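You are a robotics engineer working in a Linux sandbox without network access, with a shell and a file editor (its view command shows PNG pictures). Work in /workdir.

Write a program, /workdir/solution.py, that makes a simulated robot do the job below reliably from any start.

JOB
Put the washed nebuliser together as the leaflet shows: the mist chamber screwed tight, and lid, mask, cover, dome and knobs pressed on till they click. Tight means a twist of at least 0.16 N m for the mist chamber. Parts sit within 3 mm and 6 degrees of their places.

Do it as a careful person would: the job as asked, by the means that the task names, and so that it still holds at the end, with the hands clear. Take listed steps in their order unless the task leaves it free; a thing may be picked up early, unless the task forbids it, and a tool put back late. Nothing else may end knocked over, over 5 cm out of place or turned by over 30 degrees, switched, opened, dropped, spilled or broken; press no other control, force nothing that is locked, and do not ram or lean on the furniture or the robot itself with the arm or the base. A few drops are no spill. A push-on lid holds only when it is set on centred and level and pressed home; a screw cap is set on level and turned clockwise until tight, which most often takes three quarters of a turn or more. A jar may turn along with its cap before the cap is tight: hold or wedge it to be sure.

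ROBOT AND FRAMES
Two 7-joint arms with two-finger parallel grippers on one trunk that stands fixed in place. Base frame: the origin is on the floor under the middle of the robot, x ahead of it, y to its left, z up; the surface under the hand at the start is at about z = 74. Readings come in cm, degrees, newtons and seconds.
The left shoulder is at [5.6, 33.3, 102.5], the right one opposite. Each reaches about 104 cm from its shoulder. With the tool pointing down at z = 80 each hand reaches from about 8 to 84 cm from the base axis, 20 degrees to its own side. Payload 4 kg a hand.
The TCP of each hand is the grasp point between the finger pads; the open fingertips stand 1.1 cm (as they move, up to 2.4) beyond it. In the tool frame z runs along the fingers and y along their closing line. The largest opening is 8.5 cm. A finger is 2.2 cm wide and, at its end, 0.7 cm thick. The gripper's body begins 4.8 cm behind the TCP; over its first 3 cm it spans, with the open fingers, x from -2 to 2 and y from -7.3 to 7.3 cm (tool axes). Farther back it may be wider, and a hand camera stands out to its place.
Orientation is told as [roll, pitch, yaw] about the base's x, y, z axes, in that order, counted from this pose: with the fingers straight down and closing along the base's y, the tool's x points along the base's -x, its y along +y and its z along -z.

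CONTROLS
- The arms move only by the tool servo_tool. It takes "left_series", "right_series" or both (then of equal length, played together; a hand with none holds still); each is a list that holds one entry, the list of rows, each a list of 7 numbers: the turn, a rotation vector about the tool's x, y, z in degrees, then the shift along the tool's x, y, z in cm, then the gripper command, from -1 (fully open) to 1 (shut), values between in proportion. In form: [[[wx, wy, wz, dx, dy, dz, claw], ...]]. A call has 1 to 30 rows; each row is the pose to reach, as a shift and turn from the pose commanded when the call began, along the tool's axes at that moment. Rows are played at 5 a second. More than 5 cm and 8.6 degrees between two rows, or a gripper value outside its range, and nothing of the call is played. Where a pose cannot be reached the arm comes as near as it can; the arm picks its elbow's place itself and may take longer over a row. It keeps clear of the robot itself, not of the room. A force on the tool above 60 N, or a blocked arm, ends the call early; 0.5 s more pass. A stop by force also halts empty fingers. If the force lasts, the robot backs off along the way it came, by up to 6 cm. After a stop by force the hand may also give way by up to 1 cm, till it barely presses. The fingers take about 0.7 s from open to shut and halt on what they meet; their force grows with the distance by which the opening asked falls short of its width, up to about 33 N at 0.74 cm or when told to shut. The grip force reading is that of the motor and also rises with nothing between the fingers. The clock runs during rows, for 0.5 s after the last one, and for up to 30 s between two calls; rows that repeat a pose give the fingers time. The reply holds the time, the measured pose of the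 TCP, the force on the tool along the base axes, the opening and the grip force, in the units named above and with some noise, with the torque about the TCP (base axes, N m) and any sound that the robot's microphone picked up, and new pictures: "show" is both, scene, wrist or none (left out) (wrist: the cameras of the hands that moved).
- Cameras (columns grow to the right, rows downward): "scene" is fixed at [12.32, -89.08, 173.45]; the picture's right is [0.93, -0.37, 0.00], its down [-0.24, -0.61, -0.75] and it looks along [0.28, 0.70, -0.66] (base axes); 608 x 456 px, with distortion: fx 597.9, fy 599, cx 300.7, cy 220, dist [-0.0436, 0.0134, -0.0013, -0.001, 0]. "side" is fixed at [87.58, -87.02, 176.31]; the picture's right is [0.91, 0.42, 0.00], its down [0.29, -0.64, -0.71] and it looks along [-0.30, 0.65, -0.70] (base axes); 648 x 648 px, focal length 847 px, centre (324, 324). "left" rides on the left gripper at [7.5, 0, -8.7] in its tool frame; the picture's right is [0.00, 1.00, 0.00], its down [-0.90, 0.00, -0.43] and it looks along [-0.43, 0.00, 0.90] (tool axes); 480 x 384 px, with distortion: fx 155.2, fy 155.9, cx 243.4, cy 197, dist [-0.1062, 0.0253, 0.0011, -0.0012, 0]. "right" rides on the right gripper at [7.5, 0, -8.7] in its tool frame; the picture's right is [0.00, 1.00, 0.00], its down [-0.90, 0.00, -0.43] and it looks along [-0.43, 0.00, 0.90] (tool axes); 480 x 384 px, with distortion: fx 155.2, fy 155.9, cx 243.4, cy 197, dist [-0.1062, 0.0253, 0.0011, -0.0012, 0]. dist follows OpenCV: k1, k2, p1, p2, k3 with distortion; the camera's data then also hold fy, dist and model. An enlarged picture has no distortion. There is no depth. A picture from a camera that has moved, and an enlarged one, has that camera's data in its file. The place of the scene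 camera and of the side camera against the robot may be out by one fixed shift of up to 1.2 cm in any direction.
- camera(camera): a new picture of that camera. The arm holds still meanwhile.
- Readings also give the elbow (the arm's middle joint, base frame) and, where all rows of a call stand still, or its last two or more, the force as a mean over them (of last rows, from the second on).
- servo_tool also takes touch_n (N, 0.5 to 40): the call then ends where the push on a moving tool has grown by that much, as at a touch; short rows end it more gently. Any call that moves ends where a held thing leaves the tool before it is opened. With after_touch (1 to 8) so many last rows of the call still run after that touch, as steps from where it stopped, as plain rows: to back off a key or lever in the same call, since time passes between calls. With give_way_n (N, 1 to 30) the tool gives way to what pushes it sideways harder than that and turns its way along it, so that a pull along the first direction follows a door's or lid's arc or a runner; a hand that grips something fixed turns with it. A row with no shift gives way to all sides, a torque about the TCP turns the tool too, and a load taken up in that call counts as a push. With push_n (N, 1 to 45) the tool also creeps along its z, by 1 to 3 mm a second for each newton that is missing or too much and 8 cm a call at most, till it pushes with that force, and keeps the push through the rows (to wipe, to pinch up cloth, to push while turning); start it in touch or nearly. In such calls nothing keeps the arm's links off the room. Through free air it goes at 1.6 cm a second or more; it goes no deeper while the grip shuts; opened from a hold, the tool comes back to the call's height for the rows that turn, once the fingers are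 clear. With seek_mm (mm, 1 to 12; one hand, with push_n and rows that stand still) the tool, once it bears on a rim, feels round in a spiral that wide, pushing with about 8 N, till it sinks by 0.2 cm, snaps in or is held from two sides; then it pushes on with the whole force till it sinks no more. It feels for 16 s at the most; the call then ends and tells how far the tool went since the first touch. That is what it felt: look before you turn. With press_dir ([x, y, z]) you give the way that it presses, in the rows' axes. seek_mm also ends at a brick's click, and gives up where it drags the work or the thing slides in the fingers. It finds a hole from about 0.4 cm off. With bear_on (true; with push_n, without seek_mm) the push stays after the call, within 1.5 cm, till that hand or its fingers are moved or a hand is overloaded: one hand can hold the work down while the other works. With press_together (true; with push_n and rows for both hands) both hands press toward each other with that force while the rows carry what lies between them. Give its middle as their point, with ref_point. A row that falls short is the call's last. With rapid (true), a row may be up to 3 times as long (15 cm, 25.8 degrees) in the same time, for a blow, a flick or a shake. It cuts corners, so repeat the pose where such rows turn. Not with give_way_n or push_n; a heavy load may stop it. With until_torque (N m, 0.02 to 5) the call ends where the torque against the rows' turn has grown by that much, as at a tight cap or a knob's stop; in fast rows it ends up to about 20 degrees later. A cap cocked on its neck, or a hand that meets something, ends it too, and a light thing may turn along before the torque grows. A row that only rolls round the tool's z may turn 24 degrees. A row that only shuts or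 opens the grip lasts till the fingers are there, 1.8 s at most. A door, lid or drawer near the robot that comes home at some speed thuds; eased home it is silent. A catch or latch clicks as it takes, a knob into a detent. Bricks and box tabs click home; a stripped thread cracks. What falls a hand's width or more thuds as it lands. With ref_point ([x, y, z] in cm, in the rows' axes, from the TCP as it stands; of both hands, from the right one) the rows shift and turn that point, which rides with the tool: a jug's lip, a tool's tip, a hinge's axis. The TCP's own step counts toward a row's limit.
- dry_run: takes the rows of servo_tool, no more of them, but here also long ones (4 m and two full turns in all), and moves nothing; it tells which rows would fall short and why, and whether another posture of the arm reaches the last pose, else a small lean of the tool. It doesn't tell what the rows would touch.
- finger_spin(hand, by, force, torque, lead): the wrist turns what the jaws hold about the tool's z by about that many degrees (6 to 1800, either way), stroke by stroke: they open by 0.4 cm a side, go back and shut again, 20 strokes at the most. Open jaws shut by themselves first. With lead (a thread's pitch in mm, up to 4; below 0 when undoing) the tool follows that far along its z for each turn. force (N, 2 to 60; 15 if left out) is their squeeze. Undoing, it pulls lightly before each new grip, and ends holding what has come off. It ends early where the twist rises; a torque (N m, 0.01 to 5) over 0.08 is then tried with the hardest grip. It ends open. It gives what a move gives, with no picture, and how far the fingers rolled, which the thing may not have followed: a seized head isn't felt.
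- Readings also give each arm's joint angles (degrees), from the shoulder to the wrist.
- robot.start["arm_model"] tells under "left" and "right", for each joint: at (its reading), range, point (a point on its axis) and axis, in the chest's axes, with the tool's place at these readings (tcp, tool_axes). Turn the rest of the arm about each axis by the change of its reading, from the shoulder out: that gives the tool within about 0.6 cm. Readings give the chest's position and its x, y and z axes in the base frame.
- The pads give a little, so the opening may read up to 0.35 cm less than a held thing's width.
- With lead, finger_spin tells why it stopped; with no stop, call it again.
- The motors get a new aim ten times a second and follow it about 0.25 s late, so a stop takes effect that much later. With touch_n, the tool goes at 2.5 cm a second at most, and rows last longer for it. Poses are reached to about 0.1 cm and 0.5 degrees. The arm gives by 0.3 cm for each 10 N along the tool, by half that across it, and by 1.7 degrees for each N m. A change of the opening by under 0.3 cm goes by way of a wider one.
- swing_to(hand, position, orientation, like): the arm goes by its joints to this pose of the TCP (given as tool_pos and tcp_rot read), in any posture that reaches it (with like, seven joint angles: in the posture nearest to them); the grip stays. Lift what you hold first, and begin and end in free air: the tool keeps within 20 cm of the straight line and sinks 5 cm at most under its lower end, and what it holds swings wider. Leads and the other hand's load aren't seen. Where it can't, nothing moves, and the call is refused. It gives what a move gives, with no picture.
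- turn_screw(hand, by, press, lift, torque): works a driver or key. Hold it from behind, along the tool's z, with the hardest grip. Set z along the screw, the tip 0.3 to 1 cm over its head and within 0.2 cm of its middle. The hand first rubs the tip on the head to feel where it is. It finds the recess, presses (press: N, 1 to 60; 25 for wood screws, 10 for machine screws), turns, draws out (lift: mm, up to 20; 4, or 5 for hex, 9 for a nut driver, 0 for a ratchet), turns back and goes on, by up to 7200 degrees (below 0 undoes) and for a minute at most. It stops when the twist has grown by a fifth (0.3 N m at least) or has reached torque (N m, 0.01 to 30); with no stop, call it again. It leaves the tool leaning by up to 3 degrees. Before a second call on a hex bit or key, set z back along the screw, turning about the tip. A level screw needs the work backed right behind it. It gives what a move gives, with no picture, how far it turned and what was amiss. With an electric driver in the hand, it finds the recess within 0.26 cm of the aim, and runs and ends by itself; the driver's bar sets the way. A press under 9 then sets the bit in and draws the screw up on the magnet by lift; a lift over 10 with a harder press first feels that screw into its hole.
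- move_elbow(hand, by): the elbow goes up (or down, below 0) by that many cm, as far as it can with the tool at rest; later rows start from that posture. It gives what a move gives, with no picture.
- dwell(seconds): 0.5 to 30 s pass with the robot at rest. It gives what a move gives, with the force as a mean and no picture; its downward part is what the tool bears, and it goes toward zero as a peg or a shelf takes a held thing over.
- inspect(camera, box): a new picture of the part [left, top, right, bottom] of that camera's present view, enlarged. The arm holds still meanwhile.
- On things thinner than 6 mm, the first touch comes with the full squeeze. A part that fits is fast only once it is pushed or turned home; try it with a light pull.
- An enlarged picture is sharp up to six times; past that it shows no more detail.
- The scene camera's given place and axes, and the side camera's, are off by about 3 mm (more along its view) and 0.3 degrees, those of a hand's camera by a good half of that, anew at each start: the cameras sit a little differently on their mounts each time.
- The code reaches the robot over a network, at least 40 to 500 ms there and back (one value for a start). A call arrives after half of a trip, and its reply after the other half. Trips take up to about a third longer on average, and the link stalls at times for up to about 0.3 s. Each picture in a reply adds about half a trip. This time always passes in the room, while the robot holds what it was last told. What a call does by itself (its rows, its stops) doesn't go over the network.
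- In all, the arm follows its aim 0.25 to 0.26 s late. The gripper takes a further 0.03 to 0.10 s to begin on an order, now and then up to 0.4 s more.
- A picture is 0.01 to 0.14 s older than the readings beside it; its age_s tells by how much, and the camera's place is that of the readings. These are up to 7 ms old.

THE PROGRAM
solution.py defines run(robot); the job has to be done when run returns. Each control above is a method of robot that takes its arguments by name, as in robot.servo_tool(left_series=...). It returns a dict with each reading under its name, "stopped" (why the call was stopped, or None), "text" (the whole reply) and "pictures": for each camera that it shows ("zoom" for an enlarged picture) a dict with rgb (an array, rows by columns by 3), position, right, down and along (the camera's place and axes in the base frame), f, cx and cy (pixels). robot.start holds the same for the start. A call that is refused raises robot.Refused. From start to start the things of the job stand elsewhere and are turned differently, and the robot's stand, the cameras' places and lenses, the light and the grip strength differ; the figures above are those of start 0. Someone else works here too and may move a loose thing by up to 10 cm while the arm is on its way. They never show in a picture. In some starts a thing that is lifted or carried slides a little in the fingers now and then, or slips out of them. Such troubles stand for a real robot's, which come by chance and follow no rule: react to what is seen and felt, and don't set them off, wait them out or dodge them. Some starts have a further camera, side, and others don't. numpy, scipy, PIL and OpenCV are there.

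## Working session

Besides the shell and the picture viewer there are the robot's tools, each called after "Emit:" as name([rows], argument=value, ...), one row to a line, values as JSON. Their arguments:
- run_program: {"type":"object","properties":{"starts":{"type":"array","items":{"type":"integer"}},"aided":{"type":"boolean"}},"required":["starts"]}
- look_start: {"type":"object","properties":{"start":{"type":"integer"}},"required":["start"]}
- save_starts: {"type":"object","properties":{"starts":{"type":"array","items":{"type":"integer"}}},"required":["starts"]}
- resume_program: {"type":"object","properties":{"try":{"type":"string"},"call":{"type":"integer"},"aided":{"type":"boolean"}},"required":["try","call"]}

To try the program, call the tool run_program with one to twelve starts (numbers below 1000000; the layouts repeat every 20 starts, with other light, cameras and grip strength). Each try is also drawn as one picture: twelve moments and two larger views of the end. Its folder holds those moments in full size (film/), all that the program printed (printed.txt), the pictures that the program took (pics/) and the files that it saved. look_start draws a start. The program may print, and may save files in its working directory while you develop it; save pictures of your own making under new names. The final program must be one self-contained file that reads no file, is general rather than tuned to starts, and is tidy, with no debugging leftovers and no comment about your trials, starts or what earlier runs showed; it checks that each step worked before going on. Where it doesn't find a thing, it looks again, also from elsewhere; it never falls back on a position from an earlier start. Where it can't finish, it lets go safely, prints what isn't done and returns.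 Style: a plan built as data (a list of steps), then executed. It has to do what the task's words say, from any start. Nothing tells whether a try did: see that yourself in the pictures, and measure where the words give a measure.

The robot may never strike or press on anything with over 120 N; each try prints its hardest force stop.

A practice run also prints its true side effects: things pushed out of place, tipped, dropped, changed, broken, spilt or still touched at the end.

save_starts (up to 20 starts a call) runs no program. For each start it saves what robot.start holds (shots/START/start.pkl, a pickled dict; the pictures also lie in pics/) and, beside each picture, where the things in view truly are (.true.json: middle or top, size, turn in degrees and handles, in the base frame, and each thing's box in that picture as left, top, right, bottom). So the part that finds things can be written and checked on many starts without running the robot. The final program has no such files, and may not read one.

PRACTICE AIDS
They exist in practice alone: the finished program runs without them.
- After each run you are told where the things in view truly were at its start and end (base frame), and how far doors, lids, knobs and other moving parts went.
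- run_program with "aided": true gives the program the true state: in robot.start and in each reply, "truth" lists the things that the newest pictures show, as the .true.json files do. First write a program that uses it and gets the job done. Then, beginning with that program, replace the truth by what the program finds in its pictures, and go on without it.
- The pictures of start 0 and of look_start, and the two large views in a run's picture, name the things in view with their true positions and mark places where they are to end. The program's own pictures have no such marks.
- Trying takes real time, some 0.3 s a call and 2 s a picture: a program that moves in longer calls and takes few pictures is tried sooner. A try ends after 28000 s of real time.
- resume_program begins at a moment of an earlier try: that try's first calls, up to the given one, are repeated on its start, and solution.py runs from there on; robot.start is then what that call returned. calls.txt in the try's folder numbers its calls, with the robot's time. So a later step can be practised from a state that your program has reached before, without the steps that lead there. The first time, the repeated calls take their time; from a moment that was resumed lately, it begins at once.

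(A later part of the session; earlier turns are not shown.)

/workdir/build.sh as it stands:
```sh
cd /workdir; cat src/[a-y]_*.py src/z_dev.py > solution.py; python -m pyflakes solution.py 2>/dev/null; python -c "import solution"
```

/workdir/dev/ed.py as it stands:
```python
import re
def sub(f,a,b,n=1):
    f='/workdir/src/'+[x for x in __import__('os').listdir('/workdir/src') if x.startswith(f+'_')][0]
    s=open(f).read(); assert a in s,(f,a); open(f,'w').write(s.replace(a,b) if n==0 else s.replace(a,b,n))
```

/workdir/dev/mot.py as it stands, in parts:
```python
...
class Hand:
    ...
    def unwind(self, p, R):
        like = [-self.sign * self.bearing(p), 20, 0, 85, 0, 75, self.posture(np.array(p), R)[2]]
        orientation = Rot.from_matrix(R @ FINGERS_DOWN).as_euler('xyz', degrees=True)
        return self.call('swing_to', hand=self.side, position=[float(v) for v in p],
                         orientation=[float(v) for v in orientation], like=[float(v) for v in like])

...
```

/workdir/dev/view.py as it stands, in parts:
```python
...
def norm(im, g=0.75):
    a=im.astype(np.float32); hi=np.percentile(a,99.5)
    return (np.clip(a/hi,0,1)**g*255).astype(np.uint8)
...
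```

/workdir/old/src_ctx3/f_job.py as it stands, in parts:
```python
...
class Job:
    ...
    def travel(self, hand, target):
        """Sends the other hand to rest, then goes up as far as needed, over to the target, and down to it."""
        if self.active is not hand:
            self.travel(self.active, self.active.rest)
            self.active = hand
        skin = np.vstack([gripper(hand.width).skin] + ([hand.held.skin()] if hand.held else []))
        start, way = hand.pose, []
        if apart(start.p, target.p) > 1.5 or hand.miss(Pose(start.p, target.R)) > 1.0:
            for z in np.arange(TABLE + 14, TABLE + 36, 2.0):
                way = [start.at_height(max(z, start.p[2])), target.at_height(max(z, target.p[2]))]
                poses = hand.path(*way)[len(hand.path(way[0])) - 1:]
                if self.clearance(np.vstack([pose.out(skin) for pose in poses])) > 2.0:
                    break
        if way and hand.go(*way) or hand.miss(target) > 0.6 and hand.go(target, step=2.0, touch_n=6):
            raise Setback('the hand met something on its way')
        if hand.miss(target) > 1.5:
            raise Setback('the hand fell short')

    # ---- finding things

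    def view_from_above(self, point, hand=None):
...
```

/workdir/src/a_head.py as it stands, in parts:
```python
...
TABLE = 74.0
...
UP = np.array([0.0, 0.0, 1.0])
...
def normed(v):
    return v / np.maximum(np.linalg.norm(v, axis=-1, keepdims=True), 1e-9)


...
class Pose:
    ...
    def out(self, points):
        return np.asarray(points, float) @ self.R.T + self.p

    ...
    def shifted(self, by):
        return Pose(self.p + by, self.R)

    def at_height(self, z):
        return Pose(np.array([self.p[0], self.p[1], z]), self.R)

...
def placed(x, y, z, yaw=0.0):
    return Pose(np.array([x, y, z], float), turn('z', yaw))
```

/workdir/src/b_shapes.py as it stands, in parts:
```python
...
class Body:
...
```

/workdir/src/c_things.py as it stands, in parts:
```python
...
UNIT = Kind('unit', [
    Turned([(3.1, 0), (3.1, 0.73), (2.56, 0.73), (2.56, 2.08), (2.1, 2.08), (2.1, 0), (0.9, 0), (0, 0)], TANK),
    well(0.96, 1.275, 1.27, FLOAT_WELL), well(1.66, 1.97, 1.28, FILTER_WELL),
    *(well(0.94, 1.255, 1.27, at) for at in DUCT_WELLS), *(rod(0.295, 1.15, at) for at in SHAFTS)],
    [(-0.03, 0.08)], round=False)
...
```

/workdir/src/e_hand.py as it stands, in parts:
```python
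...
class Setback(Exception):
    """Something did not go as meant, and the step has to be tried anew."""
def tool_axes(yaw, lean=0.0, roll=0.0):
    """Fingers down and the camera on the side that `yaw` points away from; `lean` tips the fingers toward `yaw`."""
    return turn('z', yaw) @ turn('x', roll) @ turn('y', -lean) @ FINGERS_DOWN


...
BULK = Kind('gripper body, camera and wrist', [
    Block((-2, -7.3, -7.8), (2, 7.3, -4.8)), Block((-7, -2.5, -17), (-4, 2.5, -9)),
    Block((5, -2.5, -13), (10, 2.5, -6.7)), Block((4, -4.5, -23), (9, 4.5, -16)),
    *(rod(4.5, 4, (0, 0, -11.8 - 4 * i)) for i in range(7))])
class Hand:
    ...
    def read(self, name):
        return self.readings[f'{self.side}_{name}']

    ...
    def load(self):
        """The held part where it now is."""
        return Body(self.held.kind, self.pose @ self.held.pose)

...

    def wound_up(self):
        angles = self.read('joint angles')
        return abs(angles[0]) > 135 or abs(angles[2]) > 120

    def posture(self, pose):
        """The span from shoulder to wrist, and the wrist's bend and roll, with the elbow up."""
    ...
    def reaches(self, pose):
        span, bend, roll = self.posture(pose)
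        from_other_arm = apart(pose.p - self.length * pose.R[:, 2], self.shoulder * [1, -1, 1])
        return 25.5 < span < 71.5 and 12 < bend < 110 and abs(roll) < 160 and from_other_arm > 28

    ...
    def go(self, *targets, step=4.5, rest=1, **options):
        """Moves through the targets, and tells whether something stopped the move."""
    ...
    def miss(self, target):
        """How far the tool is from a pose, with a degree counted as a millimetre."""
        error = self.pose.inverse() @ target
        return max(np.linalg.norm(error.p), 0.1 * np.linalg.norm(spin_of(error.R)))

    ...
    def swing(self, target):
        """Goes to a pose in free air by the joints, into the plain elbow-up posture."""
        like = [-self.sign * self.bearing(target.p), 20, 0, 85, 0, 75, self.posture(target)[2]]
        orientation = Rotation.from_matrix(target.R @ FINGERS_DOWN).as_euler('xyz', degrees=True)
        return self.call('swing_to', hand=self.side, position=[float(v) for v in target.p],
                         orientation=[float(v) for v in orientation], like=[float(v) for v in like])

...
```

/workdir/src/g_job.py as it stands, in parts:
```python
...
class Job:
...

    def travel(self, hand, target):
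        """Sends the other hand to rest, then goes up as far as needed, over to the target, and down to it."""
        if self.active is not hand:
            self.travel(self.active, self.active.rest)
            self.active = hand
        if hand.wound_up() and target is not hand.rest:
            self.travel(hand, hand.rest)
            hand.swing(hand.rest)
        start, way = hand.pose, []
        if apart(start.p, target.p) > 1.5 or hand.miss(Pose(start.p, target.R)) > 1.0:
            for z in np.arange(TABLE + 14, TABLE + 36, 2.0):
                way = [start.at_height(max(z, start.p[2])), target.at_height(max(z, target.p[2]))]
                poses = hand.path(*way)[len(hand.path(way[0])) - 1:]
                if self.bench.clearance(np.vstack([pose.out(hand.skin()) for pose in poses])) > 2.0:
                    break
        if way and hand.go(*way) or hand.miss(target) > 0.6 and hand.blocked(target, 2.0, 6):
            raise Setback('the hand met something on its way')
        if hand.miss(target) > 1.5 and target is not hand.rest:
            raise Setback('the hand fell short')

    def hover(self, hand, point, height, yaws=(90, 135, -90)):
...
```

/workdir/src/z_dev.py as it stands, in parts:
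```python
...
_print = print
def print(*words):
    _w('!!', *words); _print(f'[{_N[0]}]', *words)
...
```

```bash
cd /workdir && cat src/a_head.py src/c_things.py; ls runs/034_start93 | head; sed -n 240,275p runs/034_start93/calls.txt | cut -c1-260
```

```text
"""Puts the washed nebuliser together as its leaflet shows. Units: cm, degrees, newtons."""
import copy
import functools
import math
from dataclasses import dataclass

import cv2
import numpy as np
from scipy.optimize import least_squares
from scipy.spatial import ConvexHull
from scipy.spatial.transform import Rotation

TABLE = 74.0
NEAREST = 18.0
UP = np.array([0.0, 0.0, 1.0])
AROUND = np.vstack([np.eye(3), -np.eye(3)])
FINGERS_DOWN = np.diag([-1.0, 1.0, -1.0])


def turn(axis, degrees):
    return Rotation.from_euler(axis, degrees, degrees=True).as_matrix()


def spin(vector):
    return Rotation.from_rotvec(vector, degrees=True).as_matrix()


def spin_of(R):
    return Rotation.from_matrix(R).as_rotvec(degrees=True)


def normed(v):
    return v / np.maximum(np.linalg.norm(v, axis=-1, keepdims=True), 1e-9)


def wrap(degrees):
    return (degrees + 180) % 360 - 180


def heading(v):
    return math.degrees(math.atan2(v[1], v[0]))


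def apart(a, b):
    """Distance between two points as seen from above."""
    return math.hypot(a[0] - b[0], a[1] - b[1])


def outside(hull, points):
    """How far points lie outside a convex outline as seen from above."""
    return (points[..., :2] @ hull[:, :2].T + hull[:, 2]).max(-1)


def drawn_into(hull, point):
    """A point as seen from above; if it lies outside a convex outline, a point of the outline near it."""
    point = np.array(point[:2], float)
    for _ in range(9):
        beyond = hull[:, :2] @ point + hull[:, 2]
        point -= max(beyond.max(), 0) * hull[beyond.argmax(), :2]
    return point


def lattice(*axes):
    return np.stack(np.meshgrid(*axes, indexing='ij'), -1).reshape(-1, len(axes)).astype(float)


@dataclass(frozen=True, eq=False)
class Pose:
    p: np.ndarray
    R: np.ndarray

    def __matmul__(self, other):
        return Pose(self.p + self.R @ other.p, self.R @ other.R)

    def inverse(self):
        return Pose(-self.p @ self.R, self.R.T)

    def out(self, points):
        return np.asarray(points, float) @ self.R.T + self.p

    def into(self, points):
        return (np.asarray(points, float) - self.p) @ self.R

    def shifted(self, by):
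        return Pose(self.p + by, self.R)

    def at_height(self, z):
        return Pose(np.array([self.p[0], self.p[1], z]), self.R)

    def tilt(self):
        return math.degrees(math.acos(np.clip(self.R[2, 2], -1, 1)))


def placed(x, y, z, yaw=0.0):
    return Pose(np.array([x, y, z], float), turn('z', yaw))


# ---------------------------------------------------------------- the nebuliser

DECK = 7.0
TANK, FLOAT_WELL, FILTER_WELL = (-6.11, 0.79, DECK), (1.33, -0.39, DECK), (8.53, 3.63, DECK)
DUCT_WELLS = (-1.30, 5.02, DECK), (3.31, 5.03, DECK)
SHAFTS = (3.74, -4.60, DECK), (8.95, -3.98, DECK)
BLUE = [(-0.98, 0.52)]

UNIT = Kind('unit', [
    Turned([(3.1, 0), (3.1, 0.73), (2.56, 0.73), (2.56, 2.08), (2.1, 2.08), (2.1, 0), (0.9, 0), (0, 0)], TANK),
    well(0.96, 1.275, 1.27, FLOAT_WELL), well(1.66, 1.97, 1.28, FILTER_WELL),
    *(well(0.94, 1.255, 1.27, at) for at in DUCT_WELLS), *(rod(0.295, 1.15, at) for at in SHAFTS)],
    [(-0.03, 0.08)], round=False)
HOUSING = Kind('housing', [Block((-11.5, -7.25, 0), (11.5, 7.25, DECK), 0.5)], round=False)
RINGS = Kind('sockets', [well(1.9, 3.1, 1, TANK), rod(0.9, 1, TANK), *UNIT.pieces[1:]])

FILTER = Kind('air filter', [plug(1.6, 2.0, 0.11)],
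              [(0.02, 0.06)], (-2.2, -0.6), grip=(3.2, 1.35), waists=[(3.2, 1.0)], reversible=True)
FLOAT = Kind('water float', [plug(0.9, 2.36, 0.15)],
             [(1.4, -0.1), (0.8, -0.05)], grip=(1.8, 1.45), waists=[(1.8, 1.2)], reversible=True)
COVER = Kind('filter cover', [cap(2.02, 2.3, 2.2, 2.43)],
             [(-0.03, 0.08)], (-0.9, 0.6), grip=(4.6, 0.6), waists=[(4.6, 1.3)])
DOME = Kind('float dome', [cap(1.32, 1.6, 3.1, 3.3)],
            [(-0.12, 0.14)], (-0.9, 0.5), grip=(3.2, 1.2), waists=[(3.2, 1.8)])
KNOB = Kind('control knob', [cap(0.33, 1.33, 1.3, 1.73)],
            BLUE, grip=(2.7, 0.4), waists=[(2.7, 0.9)])
DUCT = Kind('air duct', [Block((-3.38, -1.05, 2.2), (3.38, 1.05, 4.0), 0.53),
                         rod(0.9, 2.4, (-2.3, 0, 0)), rod(0.9, 2.4, (2.3, 0, 0))],
            BLUE, grip=(2.2, 2.1), waists=[(6.8, 3.2)], round=False)
SEAL = Kind('tank seal', [Turned([(1.75, 0), (2.03, 0), (2.03, 0.8), (2.5, 0.8), (2.5, 1.27), (1.87, 1.27),
                                  (1.75, 1.15), (1.75, 0)])],
            [(0.63, -0.55)], grip=(5.0, 0.75), waists=[(5.0, 1.05), (4.1, 0.2)])
CUP = Kind('solution cup', [Turned([(0, 0), (1.27, 0), (1.27, 0.3), (1.6, 1.4), (1.6, 2.16), (2.33, 2.16), (2.33, 2.5),
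                                    (2.0, 2.5), (2.0, 3.67), (1.7, 3.67), (1.7, 2.5), (1.0, 0.3), (0, 0.3)])],
           [(0.15, -0.9)], grip=(4.0, 2.65), waists=[(4.7, 2.35), (3.2, 1.5)])
CHAMBER = Kind('mist chamber', [Turned([(2.62, 0), (2.95, 0), (2.91, 1.1), (2.91, 7.45), (2.74, 7.45), (2.62, 7.35),
                                        (2.62, 4.98), (2.13, 4.98), (2.13, 4.9), (2.62, 4.9), (2.62, 0)])],
               [(-0.11, 0.12), (-0.2, 0.2), (-0.4, 0.33), (-0.7, 0.46)], (-1.3, 0.3),
               grip=(5.8, 4.5), waists=[(5.8, 4.2)])
GUARD = Kind('splash guard', [Turned([(0, 0), (2.5, 0), (2.5, 0.3), (0.69, 0.3), (0.69, 3.08), (0, 3.08)])],
             [(-0.92, -0.41)], grip=(1.4, 1.9), waists=[(5.0, 0.15)])
LID = Kind('chamber lid', [Turned([(0.9, 0.8), (2.3, 0.8), (2.3, 0), (2.58, 0), (2.58, 0.8), (2.87, 0.8), (2.87, 1.31),
                                   (1.19, 1.31), (1.19, 3.39), (1.09, 3.48), (0.9, 3.48), (0.9, 0.8)])],
           BLUE, grip=(2.4, 1.65), waists=[(5.8, 1.1)])
MASK = Kind('face mask', [Turned([(1.22, 0), (1.51, 0), (1.51, 2.4), (2.9, 4.48), (2.9, 5.23), (2.7, 5.36),
                                  (2.42, 5.36), (2.42, 4.45), (1.22, 2.4), (1.22, 0)])],
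            [(-0.49, -0.02)], grip=(5.8, 3.8), waists=[(5.8, 5.0), (3.0, 1.0)])


@dataclass(frozen=True)
class Step:
    """A part goes straight down onto a thing, to a seat in that thing's frame; it begins to enter `entry` higher."""
    part: Kind
    onto: Kind
    seat: tuple
    entry: float
    fixing: str


# The leaflet's steps, in its order.
PLAN = [
    Step(FILTER, UNIT, FILTER_WELL, 1.3, 'seat'),
    Step(FLOAT, UNIT, FLOAT_WELL, 1.3, 'seat'),
    Step(COVER, UNIT, FILTER_WELL, 2.0, 'click'),
    Step(DOME, UNIT, FLOAT_WELL, 2.4, 'click'),
    Step(KNOB, UNIT, SHAFTS[0], 1.2, 'click'),
    Step(KNOB, UNIT, SHAFTS[1], 1.2, 'click'),
    Step(DUCT, UNIT, tuple(np.mean(DUCT_WELLS, 0)), 1.3, 'seat'),
    Step(SEAL, UNIT, (*TANK[:2], DECK + 1.4), 0.8, 'seat'),
    Step(CUP, SEAL, (0, 0, -0.9), 2.2, 'seat'),
    Step(CHAMBER, UNIT, (*TANK[:2], DECK + 0.9), 3.4, 'screw'),
    Step(GUARD, CHAMBER, (0, 0, 5.2), 2.3, 'seat'),
    Step(LID, CHAMBER, (0, 0, 6.7), 1.6, 'click'),
    Step(MASK, LID, (0, 0, 1.2), 2.2, 'click'),
]

calls.txt
film
film.png
pics
printed.txt
solution.py
240 434.0 s servo_tool
241 437.1 s servo_tool
242 437.2 s inspect
243 438.5 s servo_tool
244 440.6 s servo_tool
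245 441.8 s servo_tool
246 443.3 s servo_tool
247 443.4 s inspect
248 449.9 s servo_tool
249 450.9 s servo_tool
250 456.6 s servo_tool
251 458.4 s servo_tool
252 459.9 s servo_tool
253 461.4 s servo_tool
254 463.2 s servo_tool
255 468.4 s servo_tool
256 469.2 s servo_tool
257 470.1 s servo_tool
258 472.3 s servo_tool
259 473.7 s servo_tool
260 475.1 s servo_tool
261 476.2 s servo_tool
262 477.0 s servo_tool
263 479.2 s servo_tool
264 480.3 s servo_tool
265 481.3 s servo_tool
266 482.3 s servo_tool
267 483.2 s servo_tool
268 485.4 s servo_tool
269 486.5 s servo_tool
270 487.5 s servo_tool
271 488.5 s servo_tool
272 489.3 s servo_tool
273 491.6 s servo_tool
274 492.6 s servo_tool
275 493.6 s servo_tool
```

```bash
cd /workdir && cat > solution.py <<'EOF'
import numpy as np
def show(tag, r):
    print(tag, r.get('right_tool_pos'), r.get('right_tcp_rot'), [round(a) for a in r.get('right_joint angles')], r.get('right_elbow'), r.get('stopped'))
def run(robot):
    print(sorted(robot.start.keys()))
    show('start', robot.start)
    if 'arm_model' in robot.start: print(robot.start['arm_model']['right'])
    for pos, ori, like in (([38, -50, 104], [0, 0, -90], [-28, 20, 0, 85, 0, 75, 0]),):
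        try:
            r = robot.swing_to(hand='right', position=pos, orientation=ori, like=like)
            show('swing', r); print(r['text'])
        except robot.Refused as e:
            print('refused', e)
EOF
cat runs/034_start93/printed.txt; python - <<'EOF'
import pickle,glob
f=sorted(glob.glob('/workdir/shots/*/start.pkl'))[0]
s=pickle.load(open(f,'rb'))
print(s['arm_model']['right'])
EOF
```

```text
solution cup: it left the fingers
solution cup: the hand fell short
solution cup: the hand fell short
solution cup: the hand fell short
solution cup: the hand fell short
solution cup: the hand fell short
solution cup: the hand fell short
solution cup: the hand fell short
solution cup: the hand fell short
solution cup: the hand fell short
solution cup: the hand fell short
solution cup: the hand fell short
Not done: solution cup, mist chamber, splash guard, chamber lid, face mask
{'at': [9.4, 23.56, -32.24, 81.26, 12.55, 78.75, 138.11], 'range': [[-175.0, 175.0], [-126.0, 126.0], [-175.0, 175.0], [2.0, 145.0], [-175.0, 175.0], [-117.0, 117.0], [-175.0, 175.0]], 'point': [[6.0, -33.0, -12.84], [6.09, -33.53, 0.0], [14.49, -32.79, 19.28], [22.39, -30.93, 38.7], [37.21, -16.79, 34.78], [44.93, -9.84, 32.71], [44.92, -9.83, 15.97]], 'axis': [[0.0, 0.0, 1.0], [-0.1633, 0.9866, 0.0], [-0.3944, -0.0653, -0.9166], [-0.6205, 0.7547, 0.2132], [-0.7299, -0.6552, 0.1949], [-0.668, 0.7442, 0.0001], [0.0, -0.0001, 1.0]], 'slides': [False, False, False, False, False, False, False], 'tcp': [44.92, -9.82, 1.76], 'tool_axes': [[-1.0, -0.0003, 0.0], [-0.0003, 1.0, 0.0001], [0.0, 0.0001, -1.0]]}
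```

Emit:
resume_program(try="034_start93", call=254)

```text
start 93: the program ran to its end; ended at 483 s after 1 calls; force stops 0; side effects: none; picture: runs/037_start93/film.png
truly, at the start (base frame, cm): nebuliser unit middle [47.9, 0.7, 78.6], turned -92.0 degrees; tank seal middle [57.9, 22.5, 74.7], turned 95.0 degrees; solution cup middle [64.7, 37.6, 75.8], turned 9.0 degrees; splash guard middle [41.0, -16.6, 75.6], turned 140.0 degrees; air duct middle [63.4, 5.0, 76.0], turned -93.0 degrees; air filter middle [48.6, -16.5, 75.0], turned -55.0 degrees; water float middle [58.9, -10.0, 75.2], turned 137.0 degrees; mist chamber middle [30.6, 26.1, 77.7], turned -160.0 degrees; chamber lid middle [49.6, 40.0, 75.7], turned -155.0 degrees; round face mask middle [47.3, 19.6, 76.7], turned -55.0 degrees; filter cover middle [39.6, -29.6, 75.2], turned -107.0 degrees; float dome middle [61.0, -27.1, 75.7], turned 41.0 degrees; control knob middle [36.4, 6.5, 74.9], turned 45.0 degrees; control knob middle [63.6, -5.6, 74.9], turned 161.0 degrees
truly, at the end (base frame, cm): nebuliser unit middle [47.9, 0.7, 78.6], turned -92.0 degrees; tank seal middle [49.0, 6.8, 83.4], turned 60.0 degrees; solution cup middle [51.6, 30.3, 75.8], turned 139.0 degrees; splash guard middle [41.0, -16.6, 75.6], turned 140.0 degrees; air duct middle [52.9, -0.4, 83.0], turned -92.0 degrees; water float middle [47.4, -0.5, 82.2], turned -178.0 degrees; mist chamber middle [30.6, 26.1, 77.7], turned -160.0 degrees; chamber lid middle [49.6, 40.0, 75.7], turned -155.0 degrees; round face mask middle [47.3, 19.6, 76.7], turned -55.0 degrees; filter cover middle [51.2, -7.8, 82.3], turned -137.0 degrees; float dome middle [47.4, -0.5, 82.8], turned 40.0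 degrees; control knob middle [43.2, -2.7, 81.9], turned -150.0 degrees; control knob middle [43.6, -7.9, 81.9], turned 136.0 degrees; black lead middle [36.7, -54.0, 74.3]; thumb nut middle [36.5, 49.0, 74.8], turned 90.0 degrees; thumb nut middle [36.5, 55.0, 74.8], turned 90.0 degrees
['arm_model', 'chest axes', 'chest position', 'left_elbow', 'left_grip_width', 'left_gripper_force', 'left_joint angles', 'left_moment', 'left_tcp_rot', 'left_tool_pos', 'left_wrist_force', 'pictures', "right joints allow a turn about the tool's z of", 'right_elbow', 'right_grip_width', 'right_gripper_force', 'right_joint angles', 'right_moment', 'right_tcp_rot', 'right_tool_pos', 'right_wrist_force', 'stopped', 'text', 'time_s']
start [50.41, -22.92, 83.19] [0.2, -40.1, 20.0] [54, 56, 75, 143, 59, -70, 121] [27.38, -5.29, 125.52] None
{'at': [-11.89, 16.61, -47.18, 83.04, 12.13, 85.51, 144.98], 'range': [[-175.0, 175.0], [-126.0, 126.0], [-175.0, 175.0], [2.0, 145.0], [-175.0, 175.0], [-117.0, 117.0], [-175.0, 175.0]], 'point': [[6.0, -33.0, -12.84], [5.89, -33.53, 0.0], [11.64, -35.39, 20.16], [17.18, -36.11, 40.45], [33.85, -23.67, 38.99], [42.49, -17.59, 38.17], [42.5, -17.56, 21.43]], 'axis': [[0.0, 0.0, 1.0], [0.206, 0.9786, 0.0], [-0.2798, 0.0589, -0.9583], [-0.5478, 0.8099, 0.2097], [-0.8165, -0.5722, 0.0768], [-0.5739, 0.8189, 0.0002], [-0.001, -0.001, 1.0]], 'slides': [False, False, False, False, False, False, False], 'tcp': [42.51, -17.55, 7.22], 'tool_axes': [[-1.0, 0.0, -0.001], [0.0, 1.0, 0.001], [0.001, 0.001, -1.0]]}
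swing [38.04, -50.0, 103.97] [-0.1, -0.4, -89.8] [-56, 11, -34, 98, 7, 73, 111] [9.8, -39.53, 144.06] None
time_s: 483.0
left_tool_pos: [37.0, 48.79, 104.79]
left_tcp_rot: [0.1, -0.3, 90.8]
left_wrist_force: [-0.3, -0.4, -0.6]
left_moment: [0.04, -0.04, -0.01]
left_grip_width: 8.51
left_gripper_force: 0.2
left_joint angles: [-38.8, 6.7, -13.4, 99.3, 1.9, 74.1, 114.2]
left_elbow: [9.62, 36.49, 144.38]
right_tool_pos: [38.04, -50.0, 103.97]
right_tcp_rot: [-0.1, -0.4, -89.8]
right_wrist_force: [0.0, 0.3, 0.7]
right_moment: [0.0, 0.03, -0.02]
right_grip_width: 5.3
right_gripper_force: 0.1
right_joint angles: [-56.3, 10.9, -34.2, 97.7, 6.8, 73.3, 110.9]
right_elbow: [9.8, -39.53, 144.06]
chest position: [-0.01, -0.0, 102.48]
chest axes: [[1.0, 0.0, 0.0], [0.0, 1.0, 0.0], [0.0, 0.0, 1.0]]
```

```bash
cd /workdir && cat > dev/t13.py <<'EOF'

# stress: leaning poses that flip the wrist, then the way back
def fifth(hand, pose):
    arm = pose.p - hand.length * pose.R[:, 2] - hand.shoulder
    span, along = np.linalg.norm(arm), normed(arm)
    a = (span ** 2 + hand.upper ** 2 - hand.fore ** 2) / (2 * span)
    elbow = a * along + math.sqrt(max(hand.upper ** 2 - a * a, 0)) * normed(UP - along[2] * along)
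    f = normed(arm - elbow); m = -normed(elbow - (elbow @ f) * f)
    return math.degrees(math.atan2(pose.R[:, 2] @ np.cross(f, m), pose.R[:, 2] @ m))

def run(robot):
    job = Job(robot); hand = job.hands[0]
    rng = np.random.default_rng(1)
    J = lambda: [round(a) for a in hand.read('joint angles')]
    def back(mode):
        if mode == 'A':
            hand.go(hand.pose.at_height(TABLE + 36))
        else:
            s = hand.pose
            hand.go(s.at_height(max(TABLE + 26, s.p[2])), hand.rest)
        _print('   ', mode, hand.pose.p, round(hand.miss(hand.rest), 1), J())
        t = hand.readings['time_s']
        try:
            hand.swing(hand.rest); _print('    swung', round(hand.readings['time_s'] - t, 1), J())
        except Setback as e:
            _print('    REFUSED', e)
            if mode == 'A': back('B')
    back('B')
    n = 0
    while n < 16:
        pose = Pose(np.array([rng.uniform(25, 65), rng.uniform(-48, -22), rng.uniform(84, 88)]), tool_axes(rng.uniform(0, 360), rng.choice([-60, -50, -40, -30, 30, 40]), rng.uniform(-10, 10)))
        if not (hand.reaches(pose) and hand.reaches(pose.shifted(11 * UP)) and abs(fifth(hand, pose)) > 100): continue
        if pose.out(BULK.skin)[:, 2].min() < 81: continue
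        n += 1
        top = pose.at_height(TABLE + 22)
        hand.go(top); m = hand.miss(top)
        if m < 3: hand.go(pose)
        _print(n, pose.p, 'model', np.round(hand.posture(pose)), round(fifth(hand, pose)), 'miss', round(m, 1), round(hand.miss(pose), 1), J())
        back('AB'[n % 2])
EOF
sh build.sh; cat dev/t13.py >> solution.py; python -c "import solution"
```

```text
(no output)
```

Emit:
resume_program(try="034_start93", call=254)

```text
start 93: the program crashed; ended at 475 s after 0 calls; force stops 0; side effects: none; picture: runs/038_start93/film.png
truly, at the start (base frame, cm): nebuliser unit middle [47.9, 0.7, 78.6], turned -92.0 degrees; tank seal middle [57.9, 22.5, 74.7], turned 95.0 degrees; solution cup middle [64.7, 37.6, 75.8], turned 9.0 degrees; splash guard middle [41.0, -16.6, 75.6], turned 140.0 degrees; air duct middle [63.4, 5.0, 76.0], turned -93.0 degrees; air filter middle [48.6, -16.5, 75.0], turned -55.0 degrees; water float middle [58.9, -10.0, 75.2], turned 137.0 degrees; mist chamber middle [30.6, 26.1, 77.7], turned -160.0 degrees; chamber lid middle [49.6, 40.0, 75.7], turned -155.0 degrees; round face mask middle [47.3, 19.6, 76.7], turned -55.0 degrees; filter cover middle [39.6, -29.6, 75.2], turned -107.0 degrees; float dome middle [61.0, -27.1, 75.7], turned 41.0 degrees; control knob middle [36.4, 6.5, 74.9], turned 45.0 degrees; control knob middle [63.6, -5.6, 74.9], turned 161.0 degrees
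truly, at the end (base frame, cm): nebuliser unit middle [47.9, 0.7, 78.6], turned -92.0 degrees; tank seal middle [49.0, 6.8, 83.4], turned 60.0 degrees; solution cup middle [51.6, 30.3, 75.8], turned 139.0 degrees; splash guard middle [41.0, -16.6, 75.6], turned 140.0 degrees; air duct middle [52.9, -0.4, 83.0], turned -92.0 degrees; water float middle [47.4, -0.5, 82.2], turned -178.0 degrees; mist chamber middle [30.6, 26.1, 77.7], turned -160.0 degrees; chamber lid middle [49.6, 40.0, 75.7], turned -155.0 degrees; round face mask middle [47.3, 19.6, 76.7], turned -55.0 degrees; filter cover middle [51.2, -7.8, 82.3], turned -137.0 degrees; float dome middle [47.4, -0.5, 82.8], turned 40.0 degrees; control knob middle [43.2, -2.7, 81.9], turned -150.0 degrees; control knob middle [43.6, -7.9, 81.9], turned 136.0 degrees; battery pack middle [65.0, -47.0, 80.8], turned -90.0 degrees; thumb nut middle [36.5, 49.0, 74.8], turned 90.0 degrees; thumb nut middle [36.5, 55.0, 74.8], turned 90.0 degrees
Traceback (most recent call last):
  File "solution.py", line 1721, in run
    job = Job(robot); hand = job.hands[0]
  File "solution.py", line 1148, in __init__
    self.hands = [Hand(robot, side, readings) for side in ('right', 'left')]
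                  ~~~~^^^^^^^^^^^^^^^^^^^^^^^
  File "solution.py", line 754, in __init__
    self.lens = View(robot.start['pictures'][side])
                     ~~~~~~~~~~~~~~~~~~~~~~~^^^^^^
KeyError: 'right'
```

```bash
cd /workdir && python - <<'EOF'
s=open('dev/t13.py').read()
s=s.replace("    job = Job(robot); hand","    robot.start['pictures'] = {side: robot.camera(camera=side)['pictures'][side] for side in ('left', 'right')}\n    job = Job(robot); hand")
s=s.replace("if pose.out(BULK.skin)[:, 2].min() < 81: continue","B = pose.out(BULK.skin)\n        if B[:, 2].min() < 81 or ((B[:, 0] > 52) & (B[:, 1] < -35) & (B[:, 2] < 92)).any() or ((B[:, 1] > -14) & (B[:, 2] < 90)).any(): continue")
open('dev/t13.py','w').write(s)
EOF
sh build.sh; cat dev/t13.py >> solution.py; python -c "import solution"
```

```text
(no output)
```

Emit:
resume_program(try="034_start93", call=254)

```text
start 93: the program ran to its end; ended at 732 s after 76 calls; force stops 0; side effects: none; picture: runs/039_start93/film.png
truly, at the start (base frame, cm): nebuliser unit middle [47.9, 0.7, 78.6], turned -92.0 degrees; tank seal middle [57.9, 22.5, 74.7], turned 95.0 degrees; solution cup middle [64.7, 37.6, 75.8], turned 9.0 degrees; splash guard middle [41.0, -16.6, 75.6], turned 140.0 degrees; air duct middle [63.4, 5.0, 76.0], turned -93.0 degrees; air filter middle [48.6, -16.5, 75.0], turned -55.0 degrees; water float middle [58.9, -10.0, 75.2], turned 137.0 degrees; mist chamber middle [30.6, 26.1, 77.7], turned -160.0 degrees; chamber lid middle [49.6, 40.0, 75.7], turned -155.0 degrees; round face mask middle [47.3, 19.6, 76.7], turned -55.0 degrees; filter cover middle [39.6, -29.6, 75.2], turned -107.0 degrees; float dome middle [61.0, -27.1, 75.7], turned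 41.0 degrees; control knob middle [36.4, 6.5, 74.9], turned 45.0 degrees; control knob middle [63.6, -5.6, 74.9], turned 161.0 degrees
truly, at the end (base frame, cm): nebuliser unit middle [47.9, 0.7, 78.6], turned -92.0 degrees; tank seal middle [49.0, 6.8, 83.4], turned 60.0 degrees; solution cup middle [51.6, 30.3, 75.8], turned 139.0 degrees; splash guard middle [41.0, -16.6, 75.6], turned 140.0 degrees; air duct middle [52.9, -0.4, 83.0], turned -92.0 degrees; water float middle [47.4, -0.5, 82.2], turned -178.0 degrees; mist chamber middle [30.6, 26.1, 77.7], turned -160.0 degrees; chamber lid middle [49.6, 40.0, 75.7], turned -155.0 degrees; round face mask middle [47.3, 19.6, 76.7], turned -55.0 degrees; filter cover middle [51.2, -7.8, 82.3], turned -137.0 degrees; float dome middle [47.4, -0.5, 82.8], turned 40.0 degrees; control knob middle [43.2, -2.7, 81.9], turned -150.0 degrees; control knob middle [43.6, -7.9, 81.9], turned 136.0 degrees; thumb nut middle [36.5, 49.0, 74.8], turned 90.0 degrees; black lead middle [36.7, -54.0, 74.3]; thumb nut middle [36.5, 55.0, 74.8], turned 90.0 degrees
44, 53, 107]
    swung 3.0 [-26, 8, 2, 99, 0, 73, 118]
5 [ 46.23 -41.87  84.36] model [27. 35. 12.] -110 miss 0.1 0.1 [5, 30, -8, 139, 109, 39, 14]
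    B [ 38.   -50.   104.12] 0.1 [-28, 8, 1, 98, 0, 73, 118]
    swung 0.8 [-27, 8, 1, 98, 0, 73, 118]
6 [ 61.93 -22.69  87.92] model [ 34.  33. 160.] 155 miss 0.1 0.1 [-36, 52, -60, 126, -33, -38, 57]
    A [ 61.97 -22.72 109.83] 36.8 [-9, 8, -14, 110, -39, 17, 40]
    swung 4.6 [-33, 8, -6, 98, 1, 73, 118]
7 [ 47.75 -44.64  84.97] model [ 30.  14. -24.] 121 miss 0.1 0.3 [-59, 33, -47, 134, -56, -14, -85]
    B [ 38.08 -50.12 104.03] 0.1 [-29, 9, -1, 98, 0, 73, 118]
    swung 0.8 [-29, 9, -1, 98, 0, 73, 118]
8 [ 53.33 -31.21  85.05] model [29. 27. 11.] -151 miss 0.2 0.2 [2, 30, -10, 136, 143, 30, 21]
    A [ 53.42 -31.23 110.22] 25.1 [15, -2, 5, 112, 23, 34, 146]
    swung 2.8 [-27, 8, 2, 98, 0, 73, 119]
9 [ 64.38 -25.75  87.73] model [41. 17. 60.] -102 miss 0.4 0.2 [43, 38, 40, 114, 67, -6, 86]
    B [ 38.   -50.35 103.86] 0.4 [-28, 9, 1, 98, 0, 73, 119]
    swung 1.0 [-28, 8, 0, 98, 0, 73, 118]
10 [ 48.73 -46.37  87.9 ] model [ 28.  26. -12.] 128 miss 0.0 0.2 [-12, 24, 25, 138, -116, 34, -25]
    A [ 48.45 -46.4  109.97] 12.6 [-22, -5, 10, 115, -32, 39, -116]
    swung 12.6 [-31, 8, -3, 98, 0, 73, 118]
11 [ 57.92 -23.11  86.4 ] model [ 37.  25. 138.] 105 miss 0.4 0.2 [-41, 46, -56, 121, -65, -12, 111]
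    B [ 37.72 -50.14 103.94] 0.3 [-29, 8, 0, 99, 0, 73, 118]
    swung 0.9 [-29, 8, -1, 98, 0, 73, 118]
12 [ 53.79 -29.84  85.58] model [  30.   27. -151.] -132 miss 0.3 0.4 [56, 40, 57, 135, 35, -22, -61]
    A [ 54.09 -30.06 109.99] 26.3 [52, -1, 36, 111, 33, 38, -42]
    swung 8.9 [-28, 9, 0, 98, 0, 73, 118]
13 [ 52.59 -27.09  86.15] model [29. 26. 22.] -150 miss 0.3 0.1 [1, 28, -19, 137, 136, 32, 37]
    B [ 38.21 -49.88 103.99] 0.2 [-34, 9, -8, 98, 1, 73, 116]
    swung 0.9 [-35, 9, -8, 98, 1, 73, 117]
14 [ 45.42 -31.48  85.97] model [  28.   17. -135.] -105 miss 0.0 0.4 [21, 20, 8, 140, 110, 14, -140]
    A [ 45.49 -31.28 110.23] 21.1 [6, -7, -7, 110, 18, 52, -40]
    swung 8.8 [-27, 8, 1, 99, 0, 73, 118]
15 [ 44.43 -26.31  86.07] model [26. 36. 29.] -104 miss 0.2 0.2 [17, 28, -25, 141, 100, 47, 33]
    B [ 37.88 -50.03 103.94] 0.1 [-21, 8, 9, 99, -2, 73, 120]
    swung 1.3 [-26, 8, 3, 99, -1, 73, 119]
16 [ 64.12 -22.53  86.09] model [  41.   20. -117.] -106 miss 0.2 0.2 [44, 39, 34, 115, -6, -4, -13]
    A [ 64.06 -22.76 110.02] 38.2 [56, 18, 49, 94, 3, 36, -12]
    swung 7.3 [-28, 8, 0, 99, 0, 73, 118]
```

```bash
cd /workdir && head -16 runs/039_start93/printed.txt; head -12 runs/039_start93/log.txt | cut -c1-330
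```

```text
    B [ 43.54 -37.83 102.37] 13.5 [76, -6, 88, 114, 175, -52, 176]
    swung 12.3 [-25, 8, 4, 99, -1, 73, 119]
1 [ 47.5  -25.38  84.79] model [ 30.  17. -41.] 102 miss 0.1 0.2 [-37, 33, -47, 134, -62, -8, -78]
    B [ 37.9  -49.97 103.76] 0.3 [-32, 9, -4, 99, 0, 73, 118]
    swung 0.8 [-32, 9, -4, 98, 0, 73, 118]
2 [ 63.25 -23.94  87.24] model [  39.   37. -157.] -112 miss 0.2 0.2 [62, 50, 55, 119, 6, -9, -66]
    A [ 63.14 -23.89 110.31] 36.8 [74, 22, 66, 102, 16, 28, -56]
    swung 9.6 [-26, 8, 2, 99, 0, 73, 118]
3 [ 46.98 -24.98  87.49] model [ 28.  33. -23.] 102 miss 0.2 0.1 [-11, 24, 1, 138, -101, 33, -23]
    B [ 37.94 -49.87 104.1 ] 0.2 [-25, 8, 3, 99, 0, 73, 119]
    swung 1.1 [-25, 8, 3, 99, 0, 73, 119]
4 [ 53.93 -31.84  84.98] model [34. 32. 36.] -100 miss 0.2 0.2 [27, 32, 8, 128, 101, 28, 34]
    A [ 53.9  -31.94 110.12] 24.8 [4, 6, -18, 104, 44, 53, 107]
    swung 3.0 [-26, 8, 2, 99, 0, 73, 118]
5 [ 46.23 -41.87  84.36] model [27. 35. 12.] -110 miss 0.1 0.1 [5, 30, -8, 139, 109, 39, 14]
    B [ 38.   -50.   104.12] 0.1 [-28, 8, 1, 98, 0, 73, 118]
483.2 r servo n=25  -> [43.59, -37.99, 102.34] [-11.7, 13.4, 158.5] F[0.5, 0.3, 0.6] w8.51 J[77, -6, 90, 114, 175, -52, 176] right hand out of reach, approached as far as the arm can: row 23 (row 23: joint 5, 7 at its end (1 is at the shoulder); short by 1.2 cm and 9.0 degrees)
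484.0 r servo n=12  -> [43.54, -37.83, 102.37] [-11.7, 13.3, 158.4] F[-0.8, -0.2, 0.1] w8.51 J[76, -6, 88, 114, 175, -52, 176] right hand out of reach, approached as far as the arm can: row 1 (row 1: joint 5, 7 at its end (1 is at the shoulder); short by 1.0 cm and 8.0 degrees)
496.3 r swing n=0 {'hand': 'right', 'position': [38.0, -50.0, 104.0], 'orientation': [0.0, 0.0, -89.99999999999999], 'like': [-27.972057854457347, 20.0, 0.0, 85.0, 0.0, 75.0, 117.97205785445738]} -> [37.99, -49.99, 103.99] [0.0, 0.0, -90.0] F[0.5, -0.9, 0.2] w8.51 J[-25, 8, 4, 99, -1, 73, 119]
501.2 r servo n=21  -> [44.59, -32.59, 98.42] [-20.1, -5.6, 108.9] F[0.0, -0.6, 0.5] w8.51 J[-5, 5, 6, 118, -22, 44, -46]
503.9 r servo n=10  -> [47.5, -25.47, 95.98] [-2.2, -29.9, 38.5] F[0.4, 0.3, -0.3] w8.51 J[3, 8, 7, 125, -41, 29, -106]
505.8 r servo n=4  -> [47.5, -25.38, 84.96] [-2.8, -30.1, 39.0] F[-0.5, -0.1, -0.1] w8.51 J[-37, 33, -47, 134, -62, -8, -78]
511.8 r servo n=25  -> [40.84, -42.48, 102.68] [-2.0, 8.8, -159.6] F[0.5, 0.4, 0.3] w8.51 J[-24, 5, -2, 106, -8, 64, 45]
514.5 r servo n=10  -> [37.9, -49.97, 103.76] [0.0, 0.2, -90.0] F[-0.2, 0.0, -0.4] w8.51 J[-32, 9, -4, 99, 0, 73, 118]
515.3 r swing n=0 {'hand': 'right', 'position': [38.0, -50.0, 104.0], 'orientation': [0.0, 0.0, -89.99999999999999], 'like': [-27.972057854457347, 20.0, 0.0, 85.0, 0.0, 75.0, 117.97205785445738]} -> [38.07, -50.01, 103.99] [0.0, 0.2, -90.1] F[0.4, 0.7, 0.9] w8.51 J[-32, 9, -4, 98, 0, 73, 118]
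519.9 r servo n=17  -> [63.21, -23.95, 95.84] [-8.3, 50.0, 149.4] F[-0.3, -0.4, 0.9] w8.51 J[67, 38, 60, 116, 11, 2, -63]
521.1 r servo n=3  -> [63.27, -23.89, 87.04] [-8.2, 49.4, 149.3] F[-0.1, -0.1, 0.5] w8.51 J[62, 50, 55, 119, 6, -9, -66]
523.1 r servo n=7  -> [63.14, -23.89, 110.31] [-8.3, 49.3, 149.3] F[0.2, 0.0, -0.3] w8.51 J[74, 22, 66, 102, 16, 28, -56]
```

```bash
cd /workdir && python - <<'EOF'
exec(open('/workdir/dev/ed.py').read())
sub('e', "        return abs(angles[0]) > 135 or abs(angles[2]) > 120\n", "        return abs(angles[0]) > 135 or abs(angles[2]) > 120 or angles[5] < -20\n")
sub('e', "    def wound_up(self):\n", "    def wound_up(self):\n        \"\"\"Whether the shoulder is twisted far round, or the wrist is bent over backward.\"\"\"\n")
sub('g', '''    def travel(self, hand, target):
''', '''    def unwind(self, hand):
        """Takes the hand toward rest high above everything, and swings the arm back into its plain posture."""
        hand.go(hand.pose.at_height(hand.rest.p[2]))
        hand.go(hand.rest)
        hand.swing(hand.rest)

    def travel(self, hand, target):
''')
sub('g', '''        if hand.wound_up() and target is not hand.rest:
            self.travel(hand, hand.rest)
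            hand.swing(hand.rest)
''', '''        if hand.wound_up():
            self.unwind(hand)
''')
sub('g', '''        if hand.miss(target) > 1.5 and target is not hand.rest:
            raise Setback('the hand fell short')
''', '''        if hand.miss(target) > 1.5:
            self.unwind(hand)
            if target is not hand.rest:
                raise Setback('the hand fell short')
''')
EOF
grep -c "out of reach" runs/033_*/log.txt runs/032_*/log.txt; grep -h "fell short" runs/0[23]*/printed.txt | sort | uniq -c
```

```text
runs/033_start71/log.txt:0
runs/033_start80/log.txt:0
runs/033_start81/log.txt:0
runs/033_start82/log.txt:0
runs/033_start83/log.txt:0
runs/033_start84/log.txt:0
runs/033_start85/log.txt:0
runs/033_start86/log.txt:0
runs/033_start87/log.txt:0
runs/033_start88/log.txt:0
runs/032_start71/log.txt:0
     11 solution cup: the hand fell short
```

```bash
cd /workdir && cat > dev/t14.py <<'EOF'

# stress: travel between leaning poses that flip the wrist and upright ones
def fifth(hand, pose):
    arm = pose.p - hand.length * pose.R[:, 2] - hand.shoulder
    span, along = np.linalg.norm(arm), normed(arm)
    a = (span ** 2 + hand.upper ** 2 - hand.fore ** 2) / (2 * span)
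    elbow = a * along + math.sqrt(max(hand.upper ** 2 - a * a, 0)) * normed(UP - along[2] * along)
    f = normed(arm - elbow); m = -normed(elbow - (elbow @ f) * f)
    return math.degrees(math.atan2(pose.R[:, 2] @ np.cross(f, m), pose.R[:, 2] @ m))

def run(robot):
    robot.start['pictures'] = {side: robot.camera(camera=side)['pictures'][side] for side in ('left', 'right')}
    job = Job(robot); hand = job.hands[0]
    job.bench.unit = Body(UNIT, placed(47.9, 0.7, 74, -92))
    rng = np.random.default_rng(2)
    J = lambda: [round(a) for a in hand.read('joint angles')]
    _un = job.unwind
    def un(h):
        _print('    unwind from', h.pose.p, J()); _un(h)
    job.unwind = un
    n = 0
    while n < 60:
        upright = n % 3 == 0
        lean = 0 if upright else rng.choice([-60, -50, -40, -30, 30, 40])
        pose = Pose(np.array([rng.uniform(25, 70), rng.uniform(-48, -18), rng.uniform(82, 85)]), tool_axes(rng.uniform(0, 360), lean, 0 if upright else rng.uniform(-10, 10)))
        if not (hand.reaches(pose) and hand.reaches(pose.shifted(11 * UP))): continue
        if not upright and abs(fifth(hand, pose)) < 110: continue
        B = pose.out(BULK.skin)
        if B[:, 2].min() < 81 or ((B[:, 0] > 52) & (B[:, 1] < -35) & (B[:, 2] < 92)).any() or ((B[:, 1] > -14) & (B[:, 2] < 90)).any(): continue
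        n += 1
        for k in range(3):
            try:
                job.travel(hand, pose)
                _print(n, lean, pose.p.round(), np.round(hand.posture(pose)), round(fifth(hand, pose)), J())
                break
            except Setback as e:
                _print(n, 'SETBACK', e, lean, pose.p.round(), np.round(hand.posture(pose)), round(fifth(hand, pose)))
EOF
sh build.sh; cat dev/t14.py >> solution.py; python -c "import solution"
```

```text
(no output)
```

Emit:
resume_program(try="034_start93", call=254)

```text
start 93: the program ran to its end; ended at 1192 s after 209 calls; force stops 0; side effects: none; picture: runs/040_start93/film.png
truly, at the start (base frame, cm): nebuliser unit middle [47.9, 0.7, 78.6], turned -92.0 degrees; tank seal middle [57.9, 22.5, 74.7], turned 95.0 degrees; solution cup middle [64.7, 37.6, 75.8], turned 9.0 degrees; splash guard middle [41.0, -16.6, 75.6], turned 140.0 degrees; air duct middle [63.4, 5.0, 76.0], turned -93.0 degrees; air filter middle [48.6, -16.5, 75.0], turned -55.0 degrees; water float middle [58.9, -10.0, 75.2], turned 137.0 degrees; mist chamber middle [30.6, 26.1, 77.7], turned -160.0 degrees; chamber lid middle [49.6, 40.0, 75.7], turned -155.0 degrees; round face mask middle [47.3, 19.6, 76.7], turned -55.0 degrees; filter cover middle [39.6, -29.6, 75.2], turned -107.0 degrees; float dome middle [61.0, -27.1, 75.7], turned 41.0 degrees; control knob middle [36.4, 6.5, 74.9], turned 45.0 degrees; control knob middle [63.6, -5.6, 74.9], turned 161.0 degrees
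truly, at the end (base frame, cm): nebuliser unit middle [47.9, 0.7, 78.6], turned -92.0 degrees; tank seal middle [49.0, 6.8, 83.4], turned 60.0 degrees; solution cup middle [51.6, 30.3, 75.8], turned 139.0 degrees; splash guard middle [41.0, -16.6, 75.6], turned 140.0 degrees; air duct middle [52.9, -0.4, 83.0], turned -92.0 degrees; water float middle [47.4, -0.5, 82.2], turned -178.0 degrees; mist chamber middle [30.6, 26.1, 77.7], turned -160.0 degrees; chamber lid middle [49.6, 40.0, 75.7], turned -155.0 degrees; round face mask middle [47.3, 19.6, 76.7], turned -55.0 degrees; filter cover middle [51.2, -7.8, 82.3], turned -137.0 degrees; float dome middle [47.4, -0.5, 82.8], turned 40.0 degrees; control knob middle [43.2, -2.7, 81.9], turned -150.0 degrees; control knob middle [43.6, -7.9, 81.9], turned 136.0 degrees; black plug middle [49.6, -51.0, 74.7], turned -90.0 degrees; battery pack middle [65.0, -47.0, 80.8], turned -90.0 degrees; black plug middle [49.6, -57.0, 74.7], turned -90.0 degrees
9, 131, -56, -27, 95]
    unwind from [ 51.86 -45.84  84.81] [-77, 57, -69, 131, -56, -27, 95]
37 0 [ 30. -28.  82.] [  27.   21. -160.] 0 [7, 18, -5, 141, 4, 21, -164]
38 40 [ 48. -28.  84.] [ 26.  35. -21.] 125 [-55, 50, -62, 141, -31, -25, -108]
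    unwind from [ 47.5  -27.43  84.11] [-55, 50, -62, 141, -31, -25, -108]
39 30 [ 49. -45.  83.] [ 30.  12. -18.] 155 [-53, 35, -45, 134, -58, -22, -110]
    unwind from [ 48.6  -45.4   83.56] [-53, 35, -45, 134, -58, -22, -110]
40 0 [ 42. -25.  83.] [ 38.  34. 160.] 0 [-2, 29, -20, 119, 16, 35, 144]
41 30 [ 44. -40.  83.] [27. 24. 40.] -112 [54, 43, 68, 142, 67, -20, 85]
    unwind from [ 43.77 -39.83  82.94] [54, 43, 68, 142, 67, -20, 85]
42 -40 [ 60. -21.  83.] [ 39.  27. 158.] 112 [-35, 54, -53, 117, -53, -14, 114]
43 0 [ 55. -21.  84.] [52. 49. 35.] 0 [30, 40, 26, 93, -21, 52, 53]
44 -30 [ 45. -46.  83.] [ 29.  19. 146.] 116 [-28, 26, 4, 138, -113, 20, 143]
45 -30 [ 48. -32.  83.] [ 28.  18. 155.] 144 [3, 27, 13, 140, -130, 22, 141]
46 0 [ 35. -20.  82.] [  34.   28. -106.] 0 [-5, 30, -40, 127, -146, -34, 38]
    unwind from [ 34.69 -19.62  82.28] [-5, 30, -40, 127, -146, -34, 38]
47 40 [ 48. -38.  84.] [27. 35.  3.] -120 [10, 31, -5, 140, 119, 38, 5]
48 40 [ 65. -20.  84.] [ 41.  19. -17.] 130 [-18, 45, -34, 113, 152, 12, 72]
    unwind from [ 61.12 -25.25  88.03] [-2, 33, -9, 98, 176, -32, 175]
49 SETBACK the hand fell short 0 [ 58. -30.  84.] [ 54.  52. 108.] 0
49 0 [ 58. -30.  84.] [ 54.  52. 108.] 0 [-2, 41, -8, 87, 7, 52, 103]
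50 -40 [ 60. -26.  84.] [  36.   25. -141.] -128 [38, 38, 27, 124, -19, -15, -1]
51 40 [ 57. -30.  83.] [36. 30. 19.] -111 [58, 49, 57, 126, 46, -13, 73]
52 0 [ 44. -26.  84.] [  41.   39. -135.] 0 [54, 43, 68, 115, -48, 57, -86]
53 -30 [ 48. -47.  84.] [ 31.  13. 147.] 122 [-53, 31, -35, 132, -42, -10, 70]
54 30 [ 43. -26.  84.] [26. 22. 35.] -110 [-11, 35, -53, 140, -80, -49, -133]
    unwind from [ 42.88 -25.69  83.96] [-11, 35, -53, 140, -80, -49, -133]
55 0 [ 46. -25.  85.] [ 43.  41. 132.] 0 [-1, 30, -18, 110, 13, 42, 120]
56 -40 [ 51. -23.  84.] [ 30.  31. 155.] 129 [-43, 49, -59, 134, -37, -24, 73]
    unwind from [ 51.32 -22.58  84.1 ] [-43, 49, -59, 134, -37, -24, 73]
57 -30 [ 47. -34.  84.] [  26.   15. -157.] -161 [8, 23, 9, 141, -6, -14, 9]
58 0 [ 62. -21.  82.] [  58.   56. -141.] 0 [37, 56, 51, 78, -44, 67, -111]
59 -30 [ 49. -21.  84.] [ 31.  12. 154.] 126 [-14, 29, -29, 132, -27, -8, 58]
60 30 [ 48. -34.  82.] [29. 20. 36.] -129 [44, 36, 49, 138, 43, -16, 119]
```

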